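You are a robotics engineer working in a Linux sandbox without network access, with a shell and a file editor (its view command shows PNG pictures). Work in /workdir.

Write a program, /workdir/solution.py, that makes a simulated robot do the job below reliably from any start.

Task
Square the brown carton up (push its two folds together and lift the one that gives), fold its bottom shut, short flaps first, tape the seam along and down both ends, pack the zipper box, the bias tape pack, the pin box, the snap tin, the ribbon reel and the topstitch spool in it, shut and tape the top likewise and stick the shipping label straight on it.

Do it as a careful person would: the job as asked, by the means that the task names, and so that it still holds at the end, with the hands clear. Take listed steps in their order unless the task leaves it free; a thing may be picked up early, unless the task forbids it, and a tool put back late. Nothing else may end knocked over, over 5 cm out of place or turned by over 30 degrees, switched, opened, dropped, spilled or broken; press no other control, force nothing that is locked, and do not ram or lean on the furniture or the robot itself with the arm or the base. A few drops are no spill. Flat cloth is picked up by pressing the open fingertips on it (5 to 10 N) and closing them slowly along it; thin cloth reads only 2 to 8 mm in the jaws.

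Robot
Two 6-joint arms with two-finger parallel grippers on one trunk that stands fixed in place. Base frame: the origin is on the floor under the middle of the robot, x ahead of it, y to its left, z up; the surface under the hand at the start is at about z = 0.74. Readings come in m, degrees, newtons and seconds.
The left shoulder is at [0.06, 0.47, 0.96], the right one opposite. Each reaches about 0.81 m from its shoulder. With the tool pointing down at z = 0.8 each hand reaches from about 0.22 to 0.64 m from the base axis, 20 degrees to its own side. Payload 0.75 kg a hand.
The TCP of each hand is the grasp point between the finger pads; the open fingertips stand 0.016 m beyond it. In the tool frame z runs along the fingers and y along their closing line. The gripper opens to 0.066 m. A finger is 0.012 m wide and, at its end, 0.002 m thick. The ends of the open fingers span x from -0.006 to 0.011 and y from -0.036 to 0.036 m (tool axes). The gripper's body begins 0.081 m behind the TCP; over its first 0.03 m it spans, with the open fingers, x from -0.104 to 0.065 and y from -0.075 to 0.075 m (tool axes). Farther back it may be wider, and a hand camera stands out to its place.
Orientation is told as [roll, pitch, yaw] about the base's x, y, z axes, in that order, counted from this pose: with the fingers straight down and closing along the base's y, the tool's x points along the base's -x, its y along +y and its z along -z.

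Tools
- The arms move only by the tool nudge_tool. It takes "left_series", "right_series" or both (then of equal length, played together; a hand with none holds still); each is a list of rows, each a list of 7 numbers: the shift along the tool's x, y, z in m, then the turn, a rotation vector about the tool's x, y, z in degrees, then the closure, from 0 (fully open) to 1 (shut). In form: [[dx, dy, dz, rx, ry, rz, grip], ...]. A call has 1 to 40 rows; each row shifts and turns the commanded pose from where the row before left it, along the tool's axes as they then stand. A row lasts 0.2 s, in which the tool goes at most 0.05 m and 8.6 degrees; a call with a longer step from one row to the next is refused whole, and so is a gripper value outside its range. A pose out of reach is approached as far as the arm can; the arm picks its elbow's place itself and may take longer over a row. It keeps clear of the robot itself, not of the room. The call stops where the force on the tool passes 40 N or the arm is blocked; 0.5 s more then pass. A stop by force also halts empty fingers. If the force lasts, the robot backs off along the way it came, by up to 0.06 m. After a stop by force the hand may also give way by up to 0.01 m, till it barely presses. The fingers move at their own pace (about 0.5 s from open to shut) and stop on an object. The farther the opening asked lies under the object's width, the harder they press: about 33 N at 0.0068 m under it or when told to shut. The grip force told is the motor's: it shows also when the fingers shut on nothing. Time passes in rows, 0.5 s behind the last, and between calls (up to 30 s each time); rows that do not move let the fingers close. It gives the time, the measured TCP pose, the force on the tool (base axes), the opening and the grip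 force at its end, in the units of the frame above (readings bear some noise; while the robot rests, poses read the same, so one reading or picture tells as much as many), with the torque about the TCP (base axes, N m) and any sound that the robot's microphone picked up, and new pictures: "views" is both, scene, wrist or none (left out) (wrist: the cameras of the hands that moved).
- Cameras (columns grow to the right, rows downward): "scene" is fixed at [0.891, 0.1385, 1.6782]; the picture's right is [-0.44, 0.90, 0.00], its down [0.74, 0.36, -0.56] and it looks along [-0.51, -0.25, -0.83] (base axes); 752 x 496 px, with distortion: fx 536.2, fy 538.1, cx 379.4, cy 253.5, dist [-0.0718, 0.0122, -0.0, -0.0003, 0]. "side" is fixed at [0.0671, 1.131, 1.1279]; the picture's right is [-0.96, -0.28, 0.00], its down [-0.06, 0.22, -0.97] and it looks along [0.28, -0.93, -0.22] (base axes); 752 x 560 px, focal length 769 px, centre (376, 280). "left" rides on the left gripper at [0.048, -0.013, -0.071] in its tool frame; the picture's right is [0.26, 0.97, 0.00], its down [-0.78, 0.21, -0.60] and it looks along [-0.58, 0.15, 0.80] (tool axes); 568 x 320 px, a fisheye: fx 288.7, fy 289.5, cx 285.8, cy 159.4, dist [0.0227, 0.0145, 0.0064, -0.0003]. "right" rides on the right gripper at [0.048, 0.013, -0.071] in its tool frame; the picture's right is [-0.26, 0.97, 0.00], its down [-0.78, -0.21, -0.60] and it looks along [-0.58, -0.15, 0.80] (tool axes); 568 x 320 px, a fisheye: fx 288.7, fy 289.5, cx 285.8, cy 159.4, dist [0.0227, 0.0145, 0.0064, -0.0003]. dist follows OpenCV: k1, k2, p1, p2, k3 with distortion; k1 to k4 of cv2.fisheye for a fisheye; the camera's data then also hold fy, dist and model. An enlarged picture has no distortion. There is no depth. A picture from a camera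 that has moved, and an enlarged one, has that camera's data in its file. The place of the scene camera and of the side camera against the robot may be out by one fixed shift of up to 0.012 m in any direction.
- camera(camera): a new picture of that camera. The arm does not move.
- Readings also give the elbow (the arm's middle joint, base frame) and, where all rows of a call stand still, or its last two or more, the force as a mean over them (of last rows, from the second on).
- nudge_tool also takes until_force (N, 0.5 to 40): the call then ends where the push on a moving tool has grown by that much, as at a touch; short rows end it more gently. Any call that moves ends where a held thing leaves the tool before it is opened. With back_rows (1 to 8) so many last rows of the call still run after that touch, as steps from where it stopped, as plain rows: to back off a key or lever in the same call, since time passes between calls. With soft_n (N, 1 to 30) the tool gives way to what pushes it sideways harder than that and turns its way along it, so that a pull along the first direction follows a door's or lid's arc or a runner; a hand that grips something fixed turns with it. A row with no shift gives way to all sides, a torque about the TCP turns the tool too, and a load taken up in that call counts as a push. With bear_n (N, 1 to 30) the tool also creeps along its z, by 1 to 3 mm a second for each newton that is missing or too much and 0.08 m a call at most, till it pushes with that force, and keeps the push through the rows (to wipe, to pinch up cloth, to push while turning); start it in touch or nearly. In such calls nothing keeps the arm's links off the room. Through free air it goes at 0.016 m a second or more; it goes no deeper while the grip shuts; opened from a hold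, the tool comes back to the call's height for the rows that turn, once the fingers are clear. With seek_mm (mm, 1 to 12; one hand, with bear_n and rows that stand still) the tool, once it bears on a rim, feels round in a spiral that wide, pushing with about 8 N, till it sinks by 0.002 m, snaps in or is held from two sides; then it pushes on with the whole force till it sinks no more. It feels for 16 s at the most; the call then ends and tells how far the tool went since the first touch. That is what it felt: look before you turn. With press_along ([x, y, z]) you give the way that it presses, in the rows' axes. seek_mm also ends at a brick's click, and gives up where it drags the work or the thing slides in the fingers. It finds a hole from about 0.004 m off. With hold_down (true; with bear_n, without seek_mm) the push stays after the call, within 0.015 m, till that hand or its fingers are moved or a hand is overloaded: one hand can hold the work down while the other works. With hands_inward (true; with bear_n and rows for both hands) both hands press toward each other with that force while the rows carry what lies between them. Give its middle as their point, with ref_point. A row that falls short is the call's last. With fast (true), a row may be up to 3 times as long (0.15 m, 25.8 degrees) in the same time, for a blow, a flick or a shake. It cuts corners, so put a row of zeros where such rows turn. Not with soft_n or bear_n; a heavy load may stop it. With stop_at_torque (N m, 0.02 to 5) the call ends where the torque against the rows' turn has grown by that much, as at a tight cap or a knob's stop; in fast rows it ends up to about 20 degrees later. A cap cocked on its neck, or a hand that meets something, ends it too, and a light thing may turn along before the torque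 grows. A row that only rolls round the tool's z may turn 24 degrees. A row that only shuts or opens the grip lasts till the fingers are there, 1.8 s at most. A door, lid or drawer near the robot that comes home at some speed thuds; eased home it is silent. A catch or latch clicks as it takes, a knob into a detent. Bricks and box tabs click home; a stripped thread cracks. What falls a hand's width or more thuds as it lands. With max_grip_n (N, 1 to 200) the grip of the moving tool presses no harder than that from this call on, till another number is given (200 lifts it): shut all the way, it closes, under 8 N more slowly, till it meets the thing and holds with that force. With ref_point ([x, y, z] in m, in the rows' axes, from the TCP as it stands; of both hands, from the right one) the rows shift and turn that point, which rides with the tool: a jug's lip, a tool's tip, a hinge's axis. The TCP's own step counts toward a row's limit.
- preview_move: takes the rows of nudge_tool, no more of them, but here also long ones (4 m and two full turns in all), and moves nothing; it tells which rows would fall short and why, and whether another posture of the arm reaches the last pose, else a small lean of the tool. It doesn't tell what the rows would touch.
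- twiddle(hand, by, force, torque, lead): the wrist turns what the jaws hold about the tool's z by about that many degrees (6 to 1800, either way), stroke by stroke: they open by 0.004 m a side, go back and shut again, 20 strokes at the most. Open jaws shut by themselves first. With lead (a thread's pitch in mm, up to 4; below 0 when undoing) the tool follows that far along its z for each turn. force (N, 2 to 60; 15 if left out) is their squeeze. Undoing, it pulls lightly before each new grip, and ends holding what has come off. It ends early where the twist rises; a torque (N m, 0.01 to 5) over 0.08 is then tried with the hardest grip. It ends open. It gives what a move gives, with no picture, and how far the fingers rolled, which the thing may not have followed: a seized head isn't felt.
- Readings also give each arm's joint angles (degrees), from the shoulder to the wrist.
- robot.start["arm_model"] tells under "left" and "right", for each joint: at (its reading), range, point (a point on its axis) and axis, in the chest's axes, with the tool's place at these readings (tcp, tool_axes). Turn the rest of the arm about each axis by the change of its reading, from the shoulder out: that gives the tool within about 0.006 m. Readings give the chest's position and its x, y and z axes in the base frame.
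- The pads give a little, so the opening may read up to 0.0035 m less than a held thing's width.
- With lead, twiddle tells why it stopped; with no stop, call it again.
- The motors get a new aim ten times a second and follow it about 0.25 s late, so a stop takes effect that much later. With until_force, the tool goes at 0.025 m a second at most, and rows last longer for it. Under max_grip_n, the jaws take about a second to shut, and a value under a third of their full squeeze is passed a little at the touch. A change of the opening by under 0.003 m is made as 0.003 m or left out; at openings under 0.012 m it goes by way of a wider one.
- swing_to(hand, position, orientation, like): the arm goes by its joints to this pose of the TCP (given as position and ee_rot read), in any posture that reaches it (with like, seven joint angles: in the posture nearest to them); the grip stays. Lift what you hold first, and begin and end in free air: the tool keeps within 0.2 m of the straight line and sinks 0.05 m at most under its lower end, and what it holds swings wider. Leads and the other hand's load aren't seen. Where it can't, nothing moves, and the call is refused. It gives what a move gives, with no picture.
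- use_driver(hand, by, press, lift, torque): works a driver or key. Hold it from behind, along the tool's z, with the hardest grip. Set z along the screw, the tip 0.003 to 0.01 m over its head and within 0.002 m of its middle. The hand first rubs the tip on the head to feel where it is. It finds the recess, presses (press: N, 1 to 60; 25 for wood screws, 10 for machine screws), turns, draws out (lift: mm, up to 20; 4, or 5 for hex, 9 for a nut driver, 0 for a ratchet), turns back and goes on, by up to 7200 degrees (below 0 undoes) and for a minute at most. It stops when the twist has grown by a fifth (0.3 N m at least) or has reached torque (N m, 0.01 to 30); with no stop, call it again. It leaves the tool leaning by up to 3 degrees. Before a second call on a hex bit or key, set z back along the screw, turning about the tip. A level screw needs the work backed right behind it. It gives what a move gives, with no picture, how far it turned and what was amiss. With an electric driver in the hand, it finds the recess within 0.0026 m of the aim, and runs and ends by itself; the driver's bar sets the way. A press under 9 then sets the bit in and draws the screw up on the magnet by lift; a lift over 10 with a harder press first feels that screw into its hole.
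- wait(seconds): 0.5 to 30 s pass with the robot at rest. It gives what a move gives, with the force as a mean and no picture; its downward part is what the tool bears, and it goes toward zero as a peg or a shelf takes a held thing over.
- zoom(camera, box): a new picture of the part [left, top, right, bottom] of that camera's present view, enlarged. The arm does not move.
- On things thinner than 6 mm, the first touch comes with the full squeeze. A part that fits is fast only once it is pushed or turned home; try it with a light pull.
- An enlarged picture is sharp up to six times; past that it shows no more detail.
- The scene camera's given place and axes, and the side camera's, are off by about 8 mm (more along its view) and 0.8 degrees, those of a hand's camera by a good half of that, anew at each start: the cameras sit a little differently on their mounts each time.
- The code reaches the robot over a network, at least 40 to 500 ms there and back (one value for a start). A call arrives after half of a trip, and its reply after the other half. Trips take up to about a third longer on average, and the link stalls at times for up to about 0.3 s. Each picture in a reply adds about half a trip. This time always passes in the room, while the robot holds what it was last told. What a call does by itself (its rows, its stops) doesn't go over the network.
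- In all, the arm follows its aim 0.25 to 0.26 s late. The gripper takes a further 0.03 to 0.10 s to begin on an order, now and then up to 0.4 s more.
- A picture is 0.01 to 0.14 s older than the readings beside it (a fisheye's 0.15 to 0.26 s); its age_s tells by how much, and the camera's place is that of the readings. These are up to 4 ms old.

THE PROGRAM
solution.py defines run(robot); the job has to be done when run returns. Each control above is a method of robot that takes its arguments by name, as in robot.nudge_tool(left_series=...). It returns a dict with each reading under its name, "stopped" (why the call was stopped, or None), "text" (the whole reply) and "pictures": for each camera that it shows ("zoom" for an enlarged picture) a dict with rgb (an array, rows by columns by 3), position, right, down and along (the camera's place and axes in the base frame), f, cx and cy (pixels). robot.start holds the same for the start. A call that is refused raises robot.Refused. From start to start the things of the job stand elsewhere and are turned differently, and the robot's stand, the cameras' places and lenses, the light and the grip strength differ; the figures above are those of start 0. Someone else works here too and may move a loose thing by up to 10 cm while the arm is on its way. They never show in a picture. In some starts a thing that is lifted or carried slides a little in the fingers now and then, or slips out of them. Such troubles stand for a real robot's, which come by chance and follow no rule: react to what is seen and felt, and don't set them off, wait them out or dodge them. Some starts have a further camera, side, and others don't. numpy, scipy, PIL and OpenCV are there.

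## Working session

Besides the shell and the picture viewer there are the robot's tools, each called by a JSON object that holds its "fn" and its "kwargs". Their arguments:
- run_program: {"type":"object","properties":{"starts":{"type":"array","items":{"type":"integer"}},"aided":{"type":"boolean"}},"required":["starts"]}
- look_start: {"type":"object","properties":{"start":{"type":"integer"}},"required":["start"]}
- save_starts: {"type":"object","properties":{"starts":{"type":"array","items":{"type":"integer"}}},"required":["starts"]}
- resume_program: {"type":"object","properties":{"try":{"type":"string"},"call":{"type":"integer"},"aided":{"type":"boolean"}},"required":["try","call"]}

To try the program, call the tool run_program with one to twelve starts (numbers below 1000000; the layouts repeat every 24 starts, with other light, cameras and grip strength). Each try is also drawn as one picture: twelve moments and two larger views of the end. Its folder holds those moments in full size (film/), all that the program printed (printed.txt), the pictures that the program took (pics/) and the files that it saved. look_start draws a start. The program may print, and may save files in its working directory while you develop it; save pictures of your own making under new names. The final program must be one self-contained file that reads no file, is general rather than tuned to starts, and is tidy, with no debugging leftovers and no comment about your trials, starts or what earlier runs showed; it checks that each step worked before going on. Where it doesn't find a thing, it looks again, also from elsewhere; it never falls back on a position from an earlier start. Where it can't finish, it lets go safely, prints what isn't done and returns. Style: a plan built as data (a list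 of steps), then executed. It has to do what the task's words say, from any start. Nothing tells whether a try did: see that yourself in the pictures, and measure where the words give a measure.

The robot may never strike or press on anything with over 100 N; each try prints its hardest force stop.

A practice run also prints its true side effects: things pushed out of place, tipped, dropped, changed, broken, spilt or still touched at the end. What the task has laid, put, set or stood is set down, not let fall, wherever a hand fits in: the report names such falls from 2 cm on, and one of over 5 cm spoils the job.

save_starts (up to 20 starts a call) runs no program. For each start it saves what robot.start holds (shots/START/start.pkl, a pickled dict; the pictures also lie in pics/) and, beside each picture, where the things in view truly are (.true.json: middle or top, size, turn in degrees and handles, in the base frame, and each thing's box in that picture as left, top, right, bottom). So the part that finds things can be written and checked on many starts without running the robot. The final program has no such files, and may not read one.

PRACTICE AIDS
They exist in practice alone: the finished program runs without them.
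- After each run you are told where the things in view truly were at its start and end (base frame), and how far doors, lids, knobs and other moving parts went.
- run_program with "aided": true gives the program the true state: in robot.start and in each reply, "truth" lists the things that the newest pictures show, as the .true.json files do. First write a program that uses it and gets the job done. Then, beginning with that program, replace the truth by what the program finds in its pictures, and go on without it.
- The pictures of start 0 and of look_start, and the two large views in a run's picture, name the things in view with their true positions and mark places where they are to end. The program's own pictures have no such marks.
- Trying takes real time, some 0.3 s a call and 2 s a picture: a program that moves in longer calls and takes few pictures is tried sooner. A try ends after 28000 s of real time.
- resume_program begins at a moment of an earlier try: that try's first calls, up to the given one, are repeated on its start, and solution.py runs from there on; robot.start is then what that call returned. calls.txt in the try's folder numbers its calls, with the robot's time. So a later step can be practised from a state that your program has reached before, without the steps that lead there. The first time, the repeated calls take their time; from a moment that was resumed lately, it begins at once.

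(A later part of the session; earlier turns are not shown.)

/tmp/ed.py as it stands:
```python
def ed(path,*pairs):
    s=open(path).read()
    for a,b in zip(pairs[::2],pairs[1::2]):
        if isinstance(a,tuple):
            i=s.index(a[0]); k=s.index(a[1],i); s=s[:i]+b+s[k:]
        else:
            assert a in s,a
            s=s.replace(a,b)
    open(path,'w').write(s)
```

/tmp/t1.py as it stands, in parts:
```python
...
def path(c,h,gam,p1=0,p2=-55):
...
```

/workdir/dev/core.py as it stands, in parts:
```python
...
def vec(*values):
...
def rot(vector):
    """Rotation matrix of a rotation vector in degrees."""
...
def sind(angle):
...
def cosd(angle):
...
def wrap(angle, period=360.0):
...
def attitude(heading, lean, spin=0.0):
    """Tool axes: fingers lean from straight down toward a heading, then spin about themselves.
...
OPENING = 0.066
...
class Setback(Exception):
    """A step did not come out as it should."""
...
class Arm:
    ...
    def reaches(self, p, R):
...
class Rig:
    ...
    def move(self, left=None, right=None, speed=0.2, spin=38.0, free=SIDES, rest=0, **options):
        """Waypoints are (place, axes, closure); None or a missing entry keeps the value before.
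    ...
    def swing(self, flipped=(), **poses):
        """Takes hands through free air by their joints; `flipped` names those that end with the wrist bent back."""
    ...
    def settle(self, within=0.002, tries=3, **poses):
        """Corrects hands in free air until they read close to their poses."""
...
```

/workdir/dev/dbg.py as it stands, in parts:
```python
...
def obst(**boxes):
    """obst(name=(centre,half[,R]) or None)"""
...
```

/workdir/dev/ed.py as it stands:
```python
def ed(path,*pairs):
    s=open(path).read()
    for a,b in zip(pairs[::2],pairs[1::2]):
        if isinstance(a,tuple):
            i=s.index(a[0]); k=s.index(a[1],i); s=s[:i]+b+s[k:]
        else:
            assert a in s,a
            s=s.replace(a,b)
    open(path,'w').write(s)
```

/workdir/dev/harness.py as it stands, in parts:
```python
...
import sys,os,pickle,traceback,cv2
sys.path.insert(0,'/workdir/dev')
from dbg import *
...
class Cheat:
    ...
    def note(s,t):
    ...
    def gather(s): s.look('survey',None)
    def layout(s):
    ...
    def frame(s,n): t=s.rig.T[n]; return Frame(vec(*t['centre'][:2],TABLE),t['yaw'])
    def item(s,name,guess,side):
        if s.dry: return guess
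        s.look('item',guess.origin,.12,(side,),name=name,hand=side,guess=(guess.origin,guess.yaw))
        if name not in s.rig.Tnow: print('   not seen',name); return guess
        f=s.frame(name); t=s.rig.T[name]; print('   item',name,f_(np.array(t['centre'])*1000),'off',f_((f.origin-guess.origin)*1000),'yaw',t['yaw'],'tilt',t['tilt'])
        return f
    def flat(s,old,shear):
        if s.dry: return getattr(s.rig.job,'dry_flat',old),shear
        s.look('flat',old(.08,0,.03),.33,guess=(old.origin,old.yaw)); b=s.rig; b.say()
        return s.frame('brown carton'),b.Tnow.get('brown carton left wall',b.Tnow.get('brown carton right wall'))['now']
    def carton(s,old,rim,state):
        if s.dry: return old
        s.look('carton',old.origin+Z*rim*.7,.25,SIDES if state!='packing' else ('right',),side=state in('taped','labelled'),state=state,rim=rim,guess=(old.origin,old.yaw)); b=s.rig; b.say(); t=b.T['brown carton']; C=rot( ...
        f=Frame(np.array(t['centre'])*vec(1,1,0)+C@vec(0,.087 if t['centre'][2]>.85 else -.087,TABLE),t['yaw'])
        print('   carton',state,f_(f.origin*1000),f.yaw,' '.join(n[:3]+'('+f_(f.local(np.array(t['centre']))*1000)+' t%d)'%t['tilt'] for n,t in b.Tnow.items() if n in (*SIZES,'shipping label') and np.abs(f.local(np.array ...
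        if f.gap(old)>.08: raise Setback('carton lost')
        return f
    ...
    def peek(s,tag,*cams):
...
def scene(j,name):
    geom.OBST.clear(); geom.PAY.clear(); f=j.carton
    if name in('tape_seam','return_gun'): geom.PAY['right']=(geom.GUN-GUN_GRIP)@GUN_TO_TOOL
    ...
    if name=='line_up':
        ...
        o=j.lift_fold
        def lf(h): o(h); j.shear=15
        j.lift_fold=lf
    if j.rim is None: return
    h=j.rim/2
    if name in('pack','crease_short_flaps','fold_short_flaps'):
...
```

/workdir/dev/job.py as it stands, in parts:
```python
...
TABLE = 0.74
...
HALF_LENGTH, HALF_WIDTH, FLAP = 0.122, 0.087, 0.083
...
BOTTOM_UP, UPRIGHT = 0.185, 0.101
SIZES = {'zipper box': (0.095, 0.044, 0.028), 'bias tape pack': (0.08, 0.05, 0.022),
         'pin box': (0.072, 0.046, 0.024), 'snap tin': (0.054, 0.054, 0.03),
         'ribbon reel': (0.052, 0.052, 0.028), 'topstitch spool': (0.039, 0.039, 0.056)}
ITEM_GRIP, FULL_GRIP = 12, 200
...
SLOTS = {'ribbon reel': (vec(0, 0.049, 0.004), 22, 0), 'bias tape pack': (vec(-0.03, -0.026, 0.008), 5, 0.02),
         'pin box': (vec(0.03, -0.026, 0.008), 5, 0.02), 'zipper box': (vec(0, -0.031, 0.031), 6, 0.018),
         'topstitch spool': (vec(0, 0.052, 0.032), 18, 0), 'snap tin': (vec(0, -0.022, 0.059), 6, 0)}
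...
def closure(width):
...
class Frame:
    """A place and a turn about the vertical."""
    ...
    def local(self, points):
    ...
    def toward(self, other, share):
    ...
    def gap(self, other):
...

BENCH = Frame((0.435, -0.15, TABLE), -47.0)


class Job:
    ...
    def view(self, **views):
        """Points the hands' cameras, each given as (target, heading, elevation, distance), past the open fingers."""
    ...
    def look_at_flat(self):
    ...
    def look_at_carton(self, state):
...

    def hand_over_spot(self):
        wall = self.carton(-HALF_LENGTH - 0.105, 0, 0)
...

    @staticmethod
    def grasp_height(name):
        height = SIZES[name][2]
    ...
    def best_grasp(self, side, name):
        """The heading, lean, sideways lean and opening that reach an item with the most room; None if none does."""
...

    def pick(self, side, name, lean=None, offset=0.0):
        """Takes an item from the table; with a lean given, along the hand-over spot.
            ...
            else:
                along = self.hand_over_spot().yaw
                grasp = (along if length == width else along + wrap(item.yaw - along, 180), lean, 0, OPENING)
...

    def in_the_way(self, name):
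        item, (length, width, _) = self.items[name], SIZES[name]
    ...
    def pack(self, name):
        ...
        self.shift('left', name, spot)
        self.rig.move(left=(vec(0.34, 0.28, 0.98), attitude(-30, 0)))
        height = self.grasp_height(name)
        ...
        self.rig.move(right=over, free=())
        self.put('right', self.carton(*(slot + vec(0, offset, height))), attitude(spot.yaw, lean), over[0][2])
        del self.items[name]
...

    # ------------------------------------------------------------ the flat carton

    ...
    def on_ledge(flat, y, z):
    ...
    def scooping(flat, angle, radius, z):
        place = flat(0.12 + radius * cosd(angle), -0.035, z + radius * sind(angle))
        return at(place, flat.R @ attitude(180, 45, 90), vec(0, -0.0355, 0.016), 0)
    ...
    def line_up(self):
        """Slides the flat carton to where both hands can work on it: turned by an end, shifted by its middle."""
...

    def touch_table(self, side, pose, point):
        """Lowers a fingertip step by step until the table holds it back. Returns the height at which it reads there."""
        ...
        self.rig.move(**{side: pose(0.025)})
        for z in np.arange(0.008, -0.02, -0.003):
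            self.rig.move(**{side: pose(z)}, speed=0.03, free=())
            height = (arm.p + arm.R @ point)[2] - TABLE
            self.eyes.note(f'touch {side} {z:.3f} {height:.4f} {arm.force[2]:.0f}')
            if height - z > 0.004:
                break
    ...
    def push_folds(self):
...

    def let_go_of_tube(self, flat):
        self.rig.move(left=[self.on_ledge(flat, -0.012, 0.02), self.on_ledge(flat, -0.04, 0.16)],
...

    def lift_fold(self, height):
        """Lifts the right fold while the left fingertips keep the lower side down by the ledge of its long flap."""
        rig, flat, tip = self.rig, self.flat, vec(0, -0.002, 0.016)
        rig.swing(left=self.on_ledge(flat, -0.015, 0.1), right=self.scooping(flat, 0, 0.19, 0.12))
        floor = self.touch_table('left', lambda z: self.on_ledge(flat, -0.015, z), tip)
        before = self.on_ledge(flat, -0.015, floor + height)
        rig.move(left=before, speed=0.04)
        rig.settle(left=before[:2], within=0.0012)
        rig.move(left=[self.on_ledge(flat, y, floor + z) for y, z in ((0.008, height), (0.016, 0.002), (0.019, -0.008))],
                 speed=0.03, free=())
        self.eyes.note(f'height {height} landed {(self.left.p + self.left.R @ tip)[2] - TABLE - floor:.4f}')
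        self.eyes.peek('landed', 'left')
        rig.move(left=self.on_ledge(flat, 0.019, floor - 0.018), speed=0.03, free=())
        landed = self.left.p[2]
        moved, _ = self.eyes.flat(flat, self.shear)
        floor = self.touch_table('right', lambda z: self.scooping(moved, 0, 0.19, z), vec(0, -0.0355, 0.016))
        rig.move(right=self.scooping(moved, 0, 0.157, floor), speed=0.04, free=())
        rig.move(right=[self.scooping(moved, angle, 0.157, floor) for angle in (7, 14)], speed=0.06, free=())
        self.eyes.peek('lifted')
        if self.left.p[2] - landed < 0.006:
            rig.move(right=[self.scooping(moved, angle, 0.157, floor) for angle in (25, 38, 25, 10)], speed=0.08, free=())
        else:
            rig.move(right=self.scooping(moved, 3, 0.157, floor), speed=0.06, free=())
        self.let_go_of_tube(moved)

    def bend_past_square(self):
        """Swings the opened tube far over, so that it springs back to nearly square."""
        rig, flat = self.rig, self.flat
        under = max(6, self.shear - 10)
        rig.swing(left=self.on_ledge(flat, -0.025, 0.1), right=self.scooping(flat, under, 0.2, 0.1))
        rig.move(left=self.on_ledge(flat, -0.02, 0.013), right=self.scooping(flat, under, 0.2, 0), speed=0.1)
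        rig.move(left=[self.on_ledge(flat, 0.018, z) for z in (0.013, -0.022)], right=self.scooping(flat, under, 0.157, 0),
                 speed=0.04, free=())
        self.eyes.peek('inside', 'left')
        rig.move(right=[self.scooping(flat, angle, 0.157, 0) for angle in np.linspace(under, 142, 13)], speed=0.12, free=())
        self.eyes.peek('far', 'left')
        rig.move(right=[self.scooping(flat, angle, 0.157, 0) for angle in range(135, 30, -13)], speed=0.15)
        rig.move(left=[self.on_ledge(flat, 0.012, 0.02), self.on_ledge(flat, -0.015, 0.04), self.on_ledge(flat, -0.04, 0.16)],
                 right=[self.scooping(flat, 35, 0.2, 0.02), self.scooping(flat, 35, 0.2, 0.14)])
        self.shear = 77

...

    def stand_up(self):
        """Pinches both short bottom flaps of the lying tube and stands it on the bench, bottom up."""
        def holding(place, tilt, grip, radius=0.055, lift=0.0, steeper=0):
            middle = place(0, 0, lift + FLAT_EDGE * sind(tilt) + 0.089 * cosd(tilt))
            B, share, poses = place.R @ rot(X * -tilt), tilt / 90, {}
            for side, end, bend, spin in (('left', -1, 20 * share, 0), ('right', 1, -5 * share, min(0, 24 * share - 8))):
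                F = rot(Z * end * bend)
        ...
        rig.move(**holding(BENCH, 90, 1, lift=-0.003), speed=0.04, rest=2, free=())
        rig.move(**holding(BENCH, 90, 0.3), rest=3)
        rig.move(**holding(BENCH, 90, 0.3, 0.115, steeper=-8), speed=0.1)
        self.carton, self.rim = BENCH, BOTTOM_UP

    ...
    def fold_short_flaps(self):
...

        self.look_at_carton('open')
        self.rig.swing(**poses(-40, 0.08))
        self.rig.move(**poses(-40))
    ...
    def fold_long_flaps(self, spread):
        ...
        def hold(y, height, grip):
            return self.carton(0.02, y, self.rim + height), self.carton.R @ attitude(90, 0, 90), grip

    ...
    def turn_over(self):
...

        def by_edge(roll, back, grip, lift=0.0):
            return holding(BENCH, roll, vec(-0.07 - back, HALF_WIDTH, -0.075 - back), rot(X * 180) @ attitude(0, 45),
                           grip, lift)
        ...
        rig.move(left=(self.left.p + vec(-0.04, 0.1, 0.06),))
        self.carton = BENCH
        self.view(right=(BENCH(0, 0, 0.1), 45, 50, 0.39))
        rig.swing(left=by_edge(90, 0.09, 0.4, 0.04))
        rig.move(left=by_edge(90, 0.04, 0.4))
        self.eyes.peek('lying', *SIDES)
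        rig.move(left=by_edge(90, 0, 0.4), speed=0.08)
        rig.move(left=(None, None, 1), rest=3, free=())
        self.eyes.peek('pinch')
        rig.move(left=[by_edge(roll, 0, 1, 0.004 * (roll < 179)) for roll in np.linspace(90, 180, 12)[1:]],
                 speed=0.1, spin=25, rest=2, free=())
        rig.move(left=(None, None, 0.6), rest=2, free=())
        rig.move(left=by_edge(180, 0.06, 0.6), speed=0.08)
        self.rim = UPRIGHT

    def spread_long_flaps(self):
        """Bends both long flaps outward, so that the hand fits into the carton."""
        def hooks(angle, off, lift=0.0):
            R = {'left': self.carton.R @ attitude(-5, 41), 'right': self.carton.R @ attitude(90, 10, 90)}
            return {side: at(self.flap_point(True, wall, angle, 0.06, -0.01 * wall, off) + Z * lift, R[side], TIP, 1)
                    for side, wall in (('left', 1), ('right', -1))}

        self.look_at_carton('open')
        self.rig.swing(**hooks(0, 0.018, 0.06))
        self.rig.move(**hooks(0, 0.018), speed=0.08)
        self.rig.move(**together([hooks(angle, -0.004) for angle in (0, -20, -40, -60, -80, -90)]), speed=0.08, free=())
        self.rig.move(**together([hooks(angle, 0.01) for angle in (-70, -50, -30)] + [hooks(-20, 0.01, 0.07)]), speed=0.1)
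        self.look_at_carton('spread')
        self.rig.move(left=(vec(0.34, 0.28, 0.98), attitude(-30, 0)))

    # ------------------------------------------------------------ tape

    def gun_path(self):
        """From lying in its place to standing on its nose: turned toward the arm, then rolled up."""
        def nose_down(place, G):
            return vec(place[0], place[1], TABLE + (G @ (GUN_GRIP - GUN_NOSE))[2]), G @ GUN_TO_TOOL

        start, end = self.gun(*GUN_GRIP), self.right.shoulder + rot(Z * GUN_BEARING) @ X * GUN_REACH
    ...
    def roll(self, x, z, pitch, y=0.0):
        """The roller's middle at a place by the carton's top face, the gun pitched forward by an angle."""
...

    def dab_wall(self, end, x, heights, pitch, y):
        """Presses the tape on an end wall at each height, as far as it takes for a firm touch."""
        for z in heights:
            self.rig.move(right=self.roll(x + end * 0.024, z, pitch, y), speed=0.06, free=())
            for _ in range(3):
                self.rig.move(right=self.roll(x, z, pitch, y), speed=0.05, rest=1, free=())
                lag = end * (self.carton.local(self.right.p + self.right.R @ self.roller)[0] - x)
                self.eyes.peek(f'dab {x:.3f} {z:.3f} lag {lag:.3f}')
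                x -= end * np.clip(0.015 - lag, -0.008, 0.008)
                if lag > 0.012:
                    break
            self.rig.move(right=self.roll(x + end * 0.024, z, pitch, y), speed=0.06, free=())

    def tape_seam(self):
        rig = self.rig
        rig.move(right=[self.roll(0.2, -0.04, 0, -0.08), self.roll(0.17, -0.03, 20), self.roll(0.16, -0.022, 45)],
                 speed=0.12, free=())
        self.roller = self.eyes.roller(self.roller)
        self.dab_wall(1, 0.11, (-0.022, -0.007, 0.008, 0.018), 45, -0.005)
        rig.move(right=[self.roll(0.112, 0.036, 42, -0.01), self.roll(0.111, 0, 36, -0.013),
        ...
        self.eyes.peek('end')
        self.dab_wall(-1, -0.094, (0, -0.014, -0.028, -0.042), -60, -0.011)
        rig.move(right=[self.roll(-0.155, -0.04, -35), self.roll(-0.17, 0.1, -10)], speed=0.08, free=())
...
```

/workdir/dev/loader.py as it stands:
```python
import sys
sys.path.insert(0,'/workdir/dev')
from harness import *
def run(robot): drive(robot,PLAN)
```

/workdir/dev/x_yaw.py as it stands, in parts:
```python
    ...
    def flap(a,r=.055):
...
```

View /tmp/m.png

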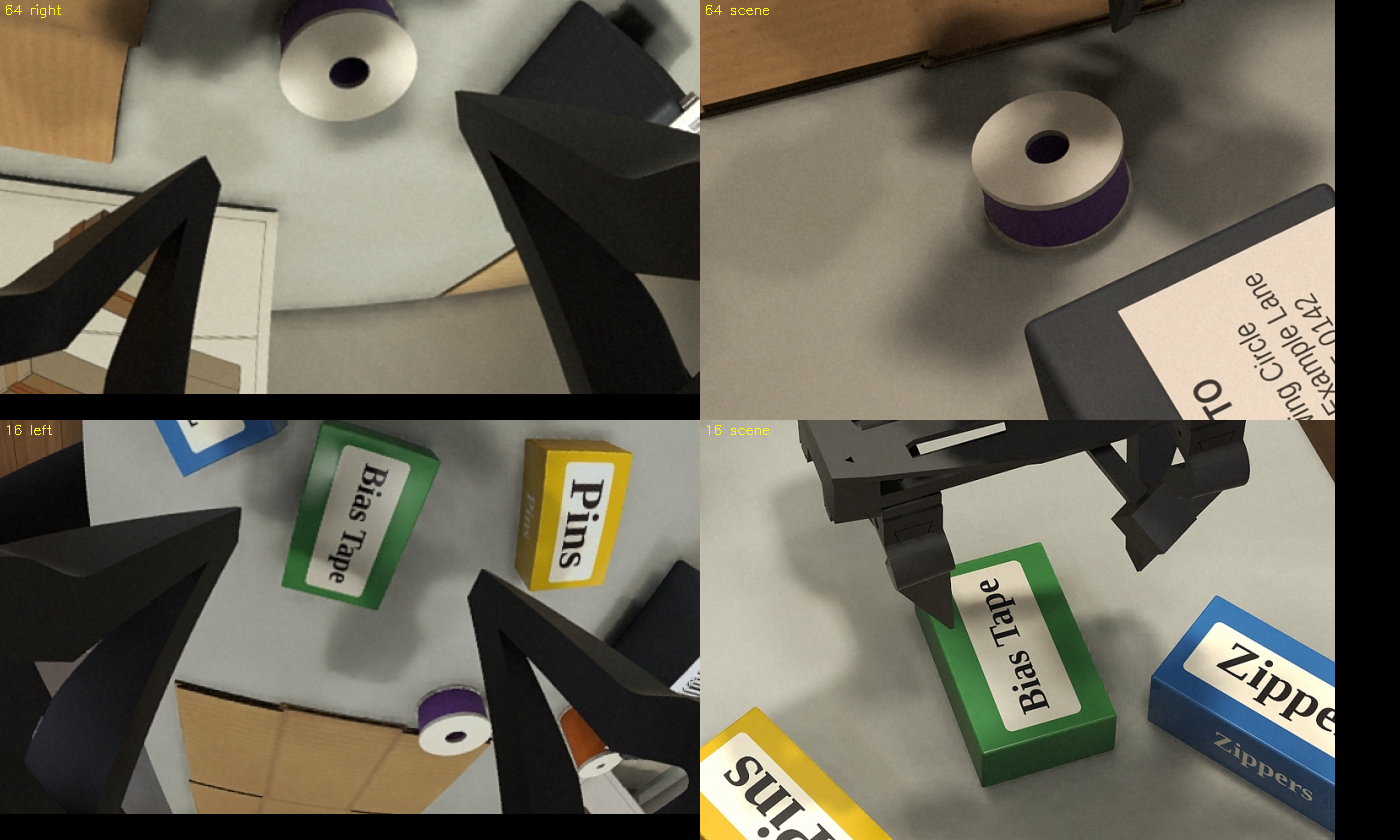

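```bash
cd /workdir; cat > /tmp/e.py <<'E'
import sys; sys.path.insert(0,'/workdir/dev')
from ed import ed
ed('dev/job.py',
# ---- square up
"            self.eyes.note(f'touch {side} {z:.3f} {height:.4f} {arm.force[2]:.0f}')\n            if height - z > 0.004:","            if height - z > firmness:",
"def touch_table(self, side, pose, point):","def touch_table(self, side, pose, point, firmness):",
"np.arange(0.008, -0.02, -0.003)","np.arange(0.005, -0.02, -0.003)",
"place = flat(0.12 + radius * cosd(angle), -0.035,","place = flat(0.12 + radius * cosd(angle), -0.03,",
("    def let_go_of_tube(","    def stand_up("),
'''    def lift_fold(self, height):
        """Lifts the right fold and swings it far over, so that the tube springs back to nearly square.

        The left fingertips keep the lower side down by the ledge of its long flap, which they meet at this height."""
        rig, flat, tip = self.rig, self.flat, vec(0, -0.002, 0.016)
        under = max(0, self.shear - 10)
        pushed = flat if under else Frame(flat(0.007, 0.014, 0), flat.yaw - 3)
        rig.swing(left=self.on_ledge(flat, -0.017, 0.1), right=self.scooping(pushed, under, 0.192, 0.12))
        floor = self.touch_table('left', lambda z: self.on_ledge(flat, -0.017, z), tip, 0.007)
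        before = self.on_ledge(flat, -0.017, floor + height)
        rig.move(left=before, speed=0.04)
        rig.settle(left=before[:2], within=0.0012)
        rig.move(left=[self.on_ledge(flat, y, floor + z) for y, z in ((0.005, height), (0.012, 0.002), (0.015, -0.008),
                                                                     (0.015, -0.018))], speed=0.03, free=())
        landed = self.left.p[2]
        self.eyes.peek(f'floor {floor:.4f} height {height} landed {(self.left.p + self.left.R @ tip)[2] - TABLE - floor:.4f}')
        level = 0 if under else self.touch_table('right', lambda z: self.scooping(pushed, 0, 0.192, z),
                                                 vec(0, -0.0355, 0.016), 0.003)

        def arc(*angles):
            return [self.scooping(pushed, angle, np.interp(angle, (0, 40), (0.156, 0.15)), level) for angle in angles]

        rig.move(right=[self.scooping(pushed, under, 0.192, level)] + arc(under, under + 7, under + 14), speed=0.05, free=())
        self.eyes.peek('lifted')
        if self.left.p[2] - landed < 0.006:
            rig.move(right=arc(*np.linspace(under + 24, 142, 12)), speed=0.12, free=())
            self.eyes.peek('far', 'left')
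            rig.move(right=arc(*range(135, 30, -13)), speed=0.15)
            under, height = 35, 0.016
        else:
            rig.move(right=arc(under + 2), speed=0.06, free=())
        rig.move(right=[self.scooping(pushed, under + 2, 0.2, 0.005), self.scooping(pushed, 35, 0.21, 0.14)], speed=0.15)
        rig.move(left=[self.on_ledge(flat, 0.012, floor + height), self.on_ledge(flat, -0.02, floor + 0.02)], speed=0.05)
        rig.move(left=self.on_ledge(flat, -0.04, 0.16))

    def square_up(self):
        self.push_folds()
        self.line_up()
        for height in (0.007, 0.005, 0.009, 0.007, 0.004, 0.01):
            self.lift_fold(height)
            self.line_up()
            if self.shear > 66:
                return
        raise Setback('the carton is not squared up')

''',
# ---- stand up
"def holding(place, tilt, grip, radius=0.055, lift=0.0, steeper=0):","def holding(place, tilt, grip, radius=0.055, lift=0.0, steeper=0, fold=5):",
"('right', 1, -5 * share,","('right', 1, -fold * share,",
"""        rig.move(**holding(BENCH, 90, 0.3), rest=3)
        rig.move(**holding(BENCH, 90, 0.3, 0.115, steeper=-8), speed=0.1)
""","""        rig.move(right=[holding(BENCH, 90, 1, fold=fold)['right'] for fold in (15, 30, 45, 45, 30, 20)], speed=0.1, spin=25,
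                 free=())
        rig.move(**holding(BENCH, 90, 0.4, fold=20), rest=3)
        rig.move(**holding(BENCH, 90, 0.4, 0.115, steeper=-8, fold=20), speed=0.1)
""",
"stands it on the bench, bottom up.","""stands it on the bench, bottom up.

        One flap is bent in between the long ones before letting go, to keep the tube square.""",
# ---- dabs
("    def dab_wall(","    def tape_seam("),
'''    def dab_wall(self, end, x, heights, pitch, y):
        """Presses the tape on an end wall at each height; the gun twists in the jaws, so the hand rises as it pushes."""
        deeper = 0.0
        for z in heights:
            self.rig.move(right=self.roll(x + end * 0.03, z - 0.018, pitch, y), speed=0.06, free=())
            self.rig.move(right=self.roll(x + end * 0.008, z, pitch, y), speed=0.05, free=())
            for _ in range(2):
                self.rig.move(right=self.roll(x - end * deeper, z, pitch, y), speed=0.05, rest=1, free=())
                lag = end * (self.carton.local(self.right.p + self.right.R @ self.roller)[0] - x) + deeper
                self.eyes.peek(f'dab {deeper:.3f} {z:.3f} lag {lag:.3f}')
                deeper = np.clip(deeper + 0.013 - lag, -0.008, 0.012)
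                if lag > 0.011:
                    break
            self.rig.move(right=self.roll(x + end * 0.03, z - 0.01, pitch, y), speed=0.06, free=())

''',
"(-0.022, -0.007, 0.008, 0.018), 45","(-0.022, -0.007, 0.008, 0.02), 45",
"self.dab_wall(-1, -0.094, (0, -0.014, -0.028, -0.042), -60, -0.011)","self.dab_wall(-1, -0.094, (0.024, 0.012, 0, -0.016, -0.032), -60, -0.011)",
# ---- turn over
"""        def by_edge(roll, back, grip, lift=0.0):
            return holding(BENCH, roll,""","""        def by_edge(place, roll, back, grip, lift=0.0):
            return holding(place, roll,""",
("        self.carton = BENCH\n        self.view(right=(BENCH","    def spread_long_flaps"),
'''        self.carton = BENCH
        self.look_at_carton('lying')
        start = self.carton
        rig.swing(left=by_edge(start, 90, 0.09, 0.4, 0.04))
        rig.move(left=by_edge(start, 90, 0.04, 0.4))
        rig.move(left=by_edge(start, 90, 0, 0.4), speed=0.08)
        rig.move(left=(None, None, 1), rest=3, free=())
        self.eyes.peek('pinch')
        rig.move(left=[by_edge(start.toward(BENCH, share), 90 + 90 * share, 0, 1, 0.004 * (share < 1))
                       for share in np.linspace(0, 1, 12)[1:]], speed=0.1, spin=25, rest=2, free=())
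        self.eyes.peek('down')
        rig.move(left=(None, None, 0.6), rest=2, free=())
        rig.move(left=by_edge(BENCH, 180, 0.06, 0.6), speed=0.08)
        self.carton, self.rim = BENCH, UPRIGHT

    def astride(self, place, y, height, grip):
        """The right hand from above, its jaws across the near long flap."""
        return place(0.02, y, self.rim + height), place.R @ attitude(90, 0, 90), grip

    def centre_carton(self):
        """Slides the open carton back to its place by the near long flap."""
        for _ in range(3):
            self.look_at_carton('open')
            start = self.carton
            if start.gap(BENCH) < 0.012 and abs(start.yaw - BENCH.yaw) < 3:
                return
            self.rig.swing(right=self.astride(start, -HALF_WIDTH, 0.125, 0.2))
            self.rig.move(right=self.astride(start, -HALF_WIDTH, 0.058, 0.2), speed=0.1)
            self.rig.move(right=(None, None, 1), rest=3, free=(), max_grip_n=FULL_GRIP)
            self.rig.move(right=[self.astride(start.toward(BENCH, share), -HALF_WIDTH, 0.058, 1) for share in (0.5, 1)],
                          speed=0.06, spin=20, rest=1, free=())
            self.rig.move(right=(None, None, 0.4), rest=2, free=())
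            self.rig.move(right=self.astride(BENCH, -HALF_WIDTH, 0.125, 0.4))
            self.carton = BENCH

''',
"            return self.carton(0.02, y, self.rim + height), self.carton.R @ attitude(90, 0, 90), grip","            return self.astride(self.carton, y, height, grip)",
"        self.look_at_carton('open')\n        self.rig.swing(**hooks","        self.centre_carton()\n        self.rig.swing(**hooks",
# ---- items
("    def pick(","    def in_the_way("),
'''    def holds(self, side, width):
        return -0.008 < self.rig.arms[side].width - width < 0.006

    def try_pick(self, side, name, lean, offset):
        """Looks at an item from close by and grips it. Returns the tool's axes against the item's, or None."""
        arm, item, (length, width, _) = self.rig.arms[side], self.items[name], SIZES[name]
        if lean is None:
            grasp = self.best_grasp(side, name)
        else:
            grasp = (HAND_OVER.yaw + (length != width) * wrap(item.yaw - HAND_OVER.yaw, 180), lean, 0, OPENING)
        if grasp is None or lean is not None and (item.gap(HAND_OVER) > 0.025 or abs(grasp[0] - HAND_OVER.yaw) > 20):
            raise Setback(f'the {name} is out of reach')
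        held = attitude(0, grasp[1]) @ rot(X * grasp[2])
        R = rot(Z * grasp[0]) @ held
        look = Frame(item.origin, grasp[0])(offset, 0, self.grasp_height(name) + 0.03) + R @ vec(0.03 + offset, 0, -0.055)
        if np.linalg.norm((arm.p - look)[:2]) > 0.04:
            self.rig.swing(**{side: (vec(look[0], look[1], 0.9), R, 0)})
        self.rig.move(**{side: (look, R, 0)})
        seen = self.items[name] = self.eyes.item(name, item, side)
        turn = (length != width) * wrap(seen.yaw - grasp[0], 180)
        if item.gap(seen) > 0.015 or abs(turn) > 8:
            return None
        R = rot(Z * (grasp[0] + turn)) @ held
        place = Frame(seen.origin, grasp[0] + turn)(offset, 0, self.grasp_height(name))
        above = (place + Z * 0.035 - R[:, 2] * 0.01, R)
        self.rig.move(**{side: [(*above, closure(grasp[3])), (place, R)]}, speed=0.1)
        self.rig.move(**{side: (None, None, 1)}, rest=4, free=(), max_grip_n=ITEM_GRIP)
        self.eyes.note(f'shut {arm.width:.4f}')
        if self.holds(side, width):
            self.rig.move(**{side: above}, speed=0.08, free=())
        if self.holds(side, width):
            self.rig.move(**{side: (place + Z * 0.1 - R[:, 2] * 0.02, R)}, free=())
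        if self.holds(side, width):
            return held
        self.eyes.note(f'missed {arm.width:.4f}')
        self.rig.move(**{side: (None, None, closure(grasp[3]))}, rest=2, free=())
        self.rig.move(**{side: (place + Z * 0.1 - R[:, 2] * 0.02, R)})
        return None

    def pick(self, side, name, lean=None, offset=0.0):
        """Takes an item from the table; with a lean given, from the hand-over spot."""
        for _ in range(6):
            held = self.try_pick(side, name, lean, offset)
            if held is not None:
                return held
        raise Setback(f'the {name} could not be picked up')

    def put(self, side, name, place, R, above):
        arm = self.rig.arms[side]
        over = vec(place[0], place[1], above)
        self.rig.move(**{side: [(over, R), (place + Z * 0.02, R)]}, speed=0.15)
        if not self.holds(side, SIZES[name][1]):
            self.rig.move(**{side: (over, R, 0)})
            raise Setback(f'the {name} slipped from the fingers')
        self.rig.move(**{side: (place - Z * 0.002, R)}, speed=0.06, free=())
        self.rig.move(**{side: (None, None, closure(arm.width + 0.012))}, rest=2, free=())
        self.rig.move(**{side: (over, R)}, speed=0.15)

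    def shift(self, side, name, spot):
        """Moves an item to another spot of the table."""
        held, arm = self.pick(side, name), self.rig.arms[side]
        length, width, _ = SIZES[name]
        place = spot(0, 0, self.grasp_height(name))
        bearing = np.degrees(np.arctan2(*(place - arm.shoulder)[1::-1]))
        heading = bearing if length == width and held[0, 2] > sind(18) else spot.yaw
        self.rig.swing(**{side: (vec(place[0], place[1], 0.88), rot(Z * heading) @ held)})
        self.put(side, name, place, rot(Z * heading) @ held, 0.88)
        self.items[name] = Frame(spot.origin, heading)

''',
("    def hand_over_spot(","    @staticmethod\n    def grasp_height"),"",
"self.hand_over_spot()","HAND_OVER",
"self.put('right', self.carton","self.put('right', name, self.carton",
"attitude(spot.yaw, lean), over","attitude(self.carton.yaw + 90, lean), over",
"BENCH = Frame((0.435, -0.15, TABLE), -47.0)\n","BENCH = Frame((0.435, -0.15, TABLE), -47.0)\nHAND_OVER = Frame((0.335, 0.069, TABLE), 43.0)\n")
ed('dev/harness.py',
"vec(0,.087 if t['centre'][2]>.85 else -.087,TABLE)","vec(0,.044 if state=='lying' else .087 if t['centre'][2]>.85 else -.087,TABLE)",
"j.shear=15","j.shear=77",
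"    if j.rim is None: return\n","    if name=='stand_up': obst(**{f'f{s}':(BENCH(0,s*.087,.227),(.12,.002,.0415),BENCH.R) for s in(1,-1)})\n    if j.rim is None: return\n")
E
python3 /tmp/e.py; cp dev/loader.py solution.py; python3 dev/dry.py 23 | cut -c1-150; grep -n "def " dev/job.py | sed -n 8,70p | tr '\n' ' '
```

```text
== survey [] call 0 t=0
== clear_table [] call 3 t=9
Traceback (most recent call last):
  File "/workdir/dev/harness.py", line 89, in drive_
    try: getattr(j,name)(*args)
         ~~~~~~~~~~~~~~~^^^^^^^
  File "/workdir/dev/job.py", line 251, in clear_table
    self.shift('left', name, self.spare_spots.pop(0))
    ~~~~~~~~~~^^^^^^^^^^^^^^^^^^^^^^^^^^^^^^^^^^^^^^^
  File "/workdir/dev/job.py", line 228, in shift
    held, arm = self.pick(side, name), self.rig.arms[side]
                ~~~~~~~~~^^^^^^^^^^^^
  File "/workdir/dev/job.py", line 213, in pick
    raise Setback(f'the {name} could not be picked up')
core.Setback: the zipper box could not be picked up
dry ok, t=60
65:    def toward(self, other, share): 68:    def gap(self, other): 71:    def clearance(self, size, points): 86:    def __init__(self, rig, eyes): 95:    def flap_point(self, across, side, angle, radius, along=0.0, off=0.0): 102:    def feeder_clearance(self, points): 107:    def view(self, **views): 120:    def survey(self): 126:    def look_at_flat(self): 131:    def look_at_carton(self, state): 139:    def grasp_height(name): 143:    def best_grasp(self, side, name): 168:    def holds(self, side, width): 171:    def try_pick(self, side, name, lean, offset): 207:    def pick(self, side, name, lean=None, offset=0.0): 215:    def put(self, side, name, place, R, above): 226:    def shift(self, side, name, spot): 237:    def in_the_way(self, name): 242:    def clear_table(self):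 253:    def pack(self, name): 271:    def on_ledge(flat, y, z): 275:    def scooping(flat, angle, radius, z): 279:    def room_at(self, flat): 293:    def drag(self, x, end, grip): 295:        def pressing(share, lift=0.0): 306:    def line_up(self): 325:    def touch_table(self, side, pose, point, firmness): 336:    def push_folds(self): 337:        def pushing(gap, z): 346:    def lift_fold(self, height): 365:        def arc(*angles): 381:    def square_up(self): 391:    def stand_up(self): 395:        def holding(place, tilt, grip, radius=0.055, lift=0.0, steeper=0, fold=5): 424:    def fold_short_flaps(self): 425:        def poses(angle, lift=0.0): 439:    def crease_short_flaps(self): 444:            def jaws(inside, height, width): 456:    def fold_long_flaps(self, spread): 458:        def far(angle, lead=0.004, lift=0.0): 462:        def near(angle, lead=0.004, lift=0.0): 466:        def hold(y, height, grip): 469:        def outside(angle, gap, lift=0.0): 507:    def turn_over(self): 509:        def holding(place, roll, point, R, grip, lift=0.0): 514:        def by_side(place, roll, x, grip, lift=0.0): 517:        def by_edge(place, roll, back, grip, lift=0.0): 521:        def backing(gap, lift=0.0): 556:    def astride(self, place, y, height, grip): 560:    def centre_carton(self): 576:    def spread_long_flaps(self): 578:        def hooks(angle, off, lift=0.0): 593:    def gun_path(self): 595:        def nose_down(place, G): 606:    def take_gun(self): 624:    def return_gun(self): 637:    def roll(self, x, z, pitch, y=0.0): 642:    def dab_wall(self, end, x, heights, pitch, y): 657:    def tape_seam(self): 681:    def stick_label(self): 
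```

```bash
cd /workdir; cat > /tmp/e.py <<'E'
import sys; sys.path.insert(0,'/workdir/dev')
from ed import ed
ed('dev/job.py',
("    def survey(self):","    def look_at_flat("),
'''    def overlook(self, left, right):
        self.view(left=(vec(*left, TABLE), -10, 66, 0.42), right=(vec(*right, TABLE), 10, 66, 0.42))

    def survey(self):
        for targets in OVERLOOKS:
            self.overlook(*targets)
            self.eyes.gather()
        self.items, self.flat, self.label, self.gun, self.spare_spots = self.eyes.layout()

    def find(self, name):
        """Looks over both tables for an item that is not where it was."""
        self.rise()
        for targets in OVERLOOKS:
            self.overlook(*targets)
            found = self.eyes.spot(name)
            if found is not None:
                self.items[name] = found
                return
        raise Setback(f'the {name} is nowhere to be seen')

    def rise(self):
        """Lifts hands that are low straight up, as far as they reach."""
        for side, arm in self.rig.arms.items():
            heights = [z for z in np.arange(1.0, arm.p[2], -0.02) if arm.reaches(vec(*arm.p[:2], z), arm.R)]
            if heights:
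                self.rig.move(**{side: (vec(*arm.p[:2], heights[0]),)}, speed=0.15)

''',
"""        seen = self.items[name] = self.eyes.item(name, item, side)
""","""        seen = self.eyes.item(name, item, side)
        if seen is None:
            self.find(name)
            return None
        self.items[name] = seen
""",
"""            self.rig.move(**{side: (over, R, 0)})
            raise Setback""","""            self.rig.move(**{side: (over, R, 0)})
            self.find(name)
            raise Setback""",
("    def clear_table(","    # ------------------------------------------------------------ the flat"),
'''    def bring(self, name, spot):
        """The left hand takes an item to a spot; the right one passes on what the left cannot reach."""
        if self.best_grasp('left', name) is None:
            self.rig.move(left=LEFT_ASIDE)
            self.shift('right', name, HAND_OVER)
        self.rig.move(right=RIGHT_ASIDE)
        self.shift('left', name, spot)

    def clear_table(self):
        """Sets aside the items that lie where the carton is worked on."""
        while names := list(filter(self.in_the_way, self.items)):
            self.bring(min(names, key=lambda key: (self.best_grasp('left', key) is None, HAND_OVER.gap(self.items[key]))),
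                       self.spare_spots[0])
            self.spare_spots.pop(0)

    def pack(self, name):
        slot, lean, offset = SLOTS[name]
        self.bring(name, HAND_OVER)
        self.rig.move(left=LEFT_ASIDE)
        height = self.grasp_height(name)
        over = (HAND_OVER.origin + vec(-0.015, -0.03, 0.225 + height), attitude(HAND_OVER.yaw, max(lean, 20)))
        self.rig.move(right=over)
        self.pick('right', name, max(lean, 13), offset)
        self.rig.move(right=over, free=())
        self.put('right', name, self.carton(*(slot + vec(0, offset, height))), attitude(self.carton.yaw + 90, lean),
                 over[0][2])
        del self.items[name]
        self.view(right=(self.carton(0, 0, 0.04), HAND_OVER.yaw, 68, 0.3))
        self.carton = self.eyes.carton(self.carton, self.rim, 'packing')

''',
"self.rig.move(left=(vec(0.34, 0.28, 0.98), attitude(-30, 0)))","self.rig.move(left=LEFT_ASIDE)",
"HAND_OVER = Frame((0.335, 0.069, TABLE), 43.0)\n","""HAND_OVER = Frame((0.335, 0.069, TABLE), 43.0)
LEFT_ASIDE, RIGHT_ASIDE = (vec(0.34, 0.28, 0.98), attitude(-30, 0)), (vec(0.33, -0.33, 1.02), attitude(25, 10))
OVERLOOKS = (((0.4, 0.15), (0.42, -0.2)), ((0.57, 0.17), (0.57, -0.15)), ((0.42, 0.5), (0.47, -0.55)))
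""")
ed('dev/harness.py',
"print('   not seen',name); return guess","print('   not seen',name); return None",
"    def flat(s,old","    def spot(s,name):\n        s.look('spot',None,name=name); return s.frame(name) if name in s.rig.Tnow else None\n    def flat(s,old",
"""        try: getattr(j,name)(*args)
        except Exception: traceback.print_exc(limit=-4,file=sys.stdout); return
""","""        if j.eyes.dry: j.holds=lambda *a:True
        for attempt in range(3):
            try: getattr(j,name)(*args); break
            except Exception as e:
                if isinstance(e,Setback) and name in('pack','clear_table') and attempt<2: print('   SETBACK',e); continue
                traceback.print_exc(limit=-3,file=sys.stdout); return
""")
E
python3 /tmp/e.py; python3 dev/dry.py 23 | cut -c1-150; 
```

```text
== survey [] call 0 t=0
== clear_table [] call 3 t=9
== line_up [] call 27 t=53
   goal [ 0.49 -0.08  0.74] -97 room 0.026 from [ 0.477 -0.055  0.74 ] -90.0 0.002
== square_up [] call 32 t=68
   near [386, 362] l.rail/table=4@0/1
   near [386, 362] l.rail/table=1@0/1
   near [386, 362] l.rail/table=-2@0/1
   near [417, 390] l.rail/table=-20@9/10 l.cube/table=1@9/10
   near [417, 410] l.rail/table=-11@0/8
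== stand_up [] call 66 t=131
   near [4, 446] r.rail/f-1=-2@4/26 r.tip/f-1=-2@5/26 r.finger/f-1=-2@11/26
   near [4, 448] r.d405/f1=3@8/14 hands=3@8/14
== fold_short_flaps [] call 75 t=156
   near [4, 468] l.d405/f1=2@10/11 r.d405/f1=5@10/11
== crease_short_flaps [] call 80 t=175
== fold_long_flaps [0] call 92 t=204
   near [4, 524] hands=16@8/10 l.cube/box=-2@9/10
   near [4, 525] hands=16@0/3
   near [4, 532] l.cube/box=5@0/8
== take_gun [] call 107 t=240
== tape_seam [] call 116 t=269
   near [4, 695] hands=20@4/5
   near [4, 700] hands=14@5/11
== return_gun [] call 169 t=361
== turn_over [] call 176 t=390
== spread_long_flaps [] call 195 t=448
== pack ['ribbon reel'] call 202 t=472
== pack ['bias tape pack'] call 227 t=518
== pack ['pin box'] call 252 t=568
== pack ['zipper box'] call 277 t=614
== pack ['topstitch spool'] call 302 t=662
== pack ['snap tin'] call 327 t=707
== fold_short_flaps [] call 352 t=752
== crease_short_flaps [] call 357 t=768
== fold_long_flaps [49] call 369 t=797
   near [4, 524] hands=17@8/10 l.cube/box=-2@9/10
   near [4, 525] hands=17@0/3
   near [4, 532] l.cube/box=3@0/8
== take_gun [] call 385 t=835
== tape_seam [] call 394 t=864
   near [4, 695] hands=20@4/5
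   near [4, 700] hands=14@4/10
== return_gun [] call 447 t=955
== stick_label [] call 454 t=984
== end call 475
dry ok, t=1047
```

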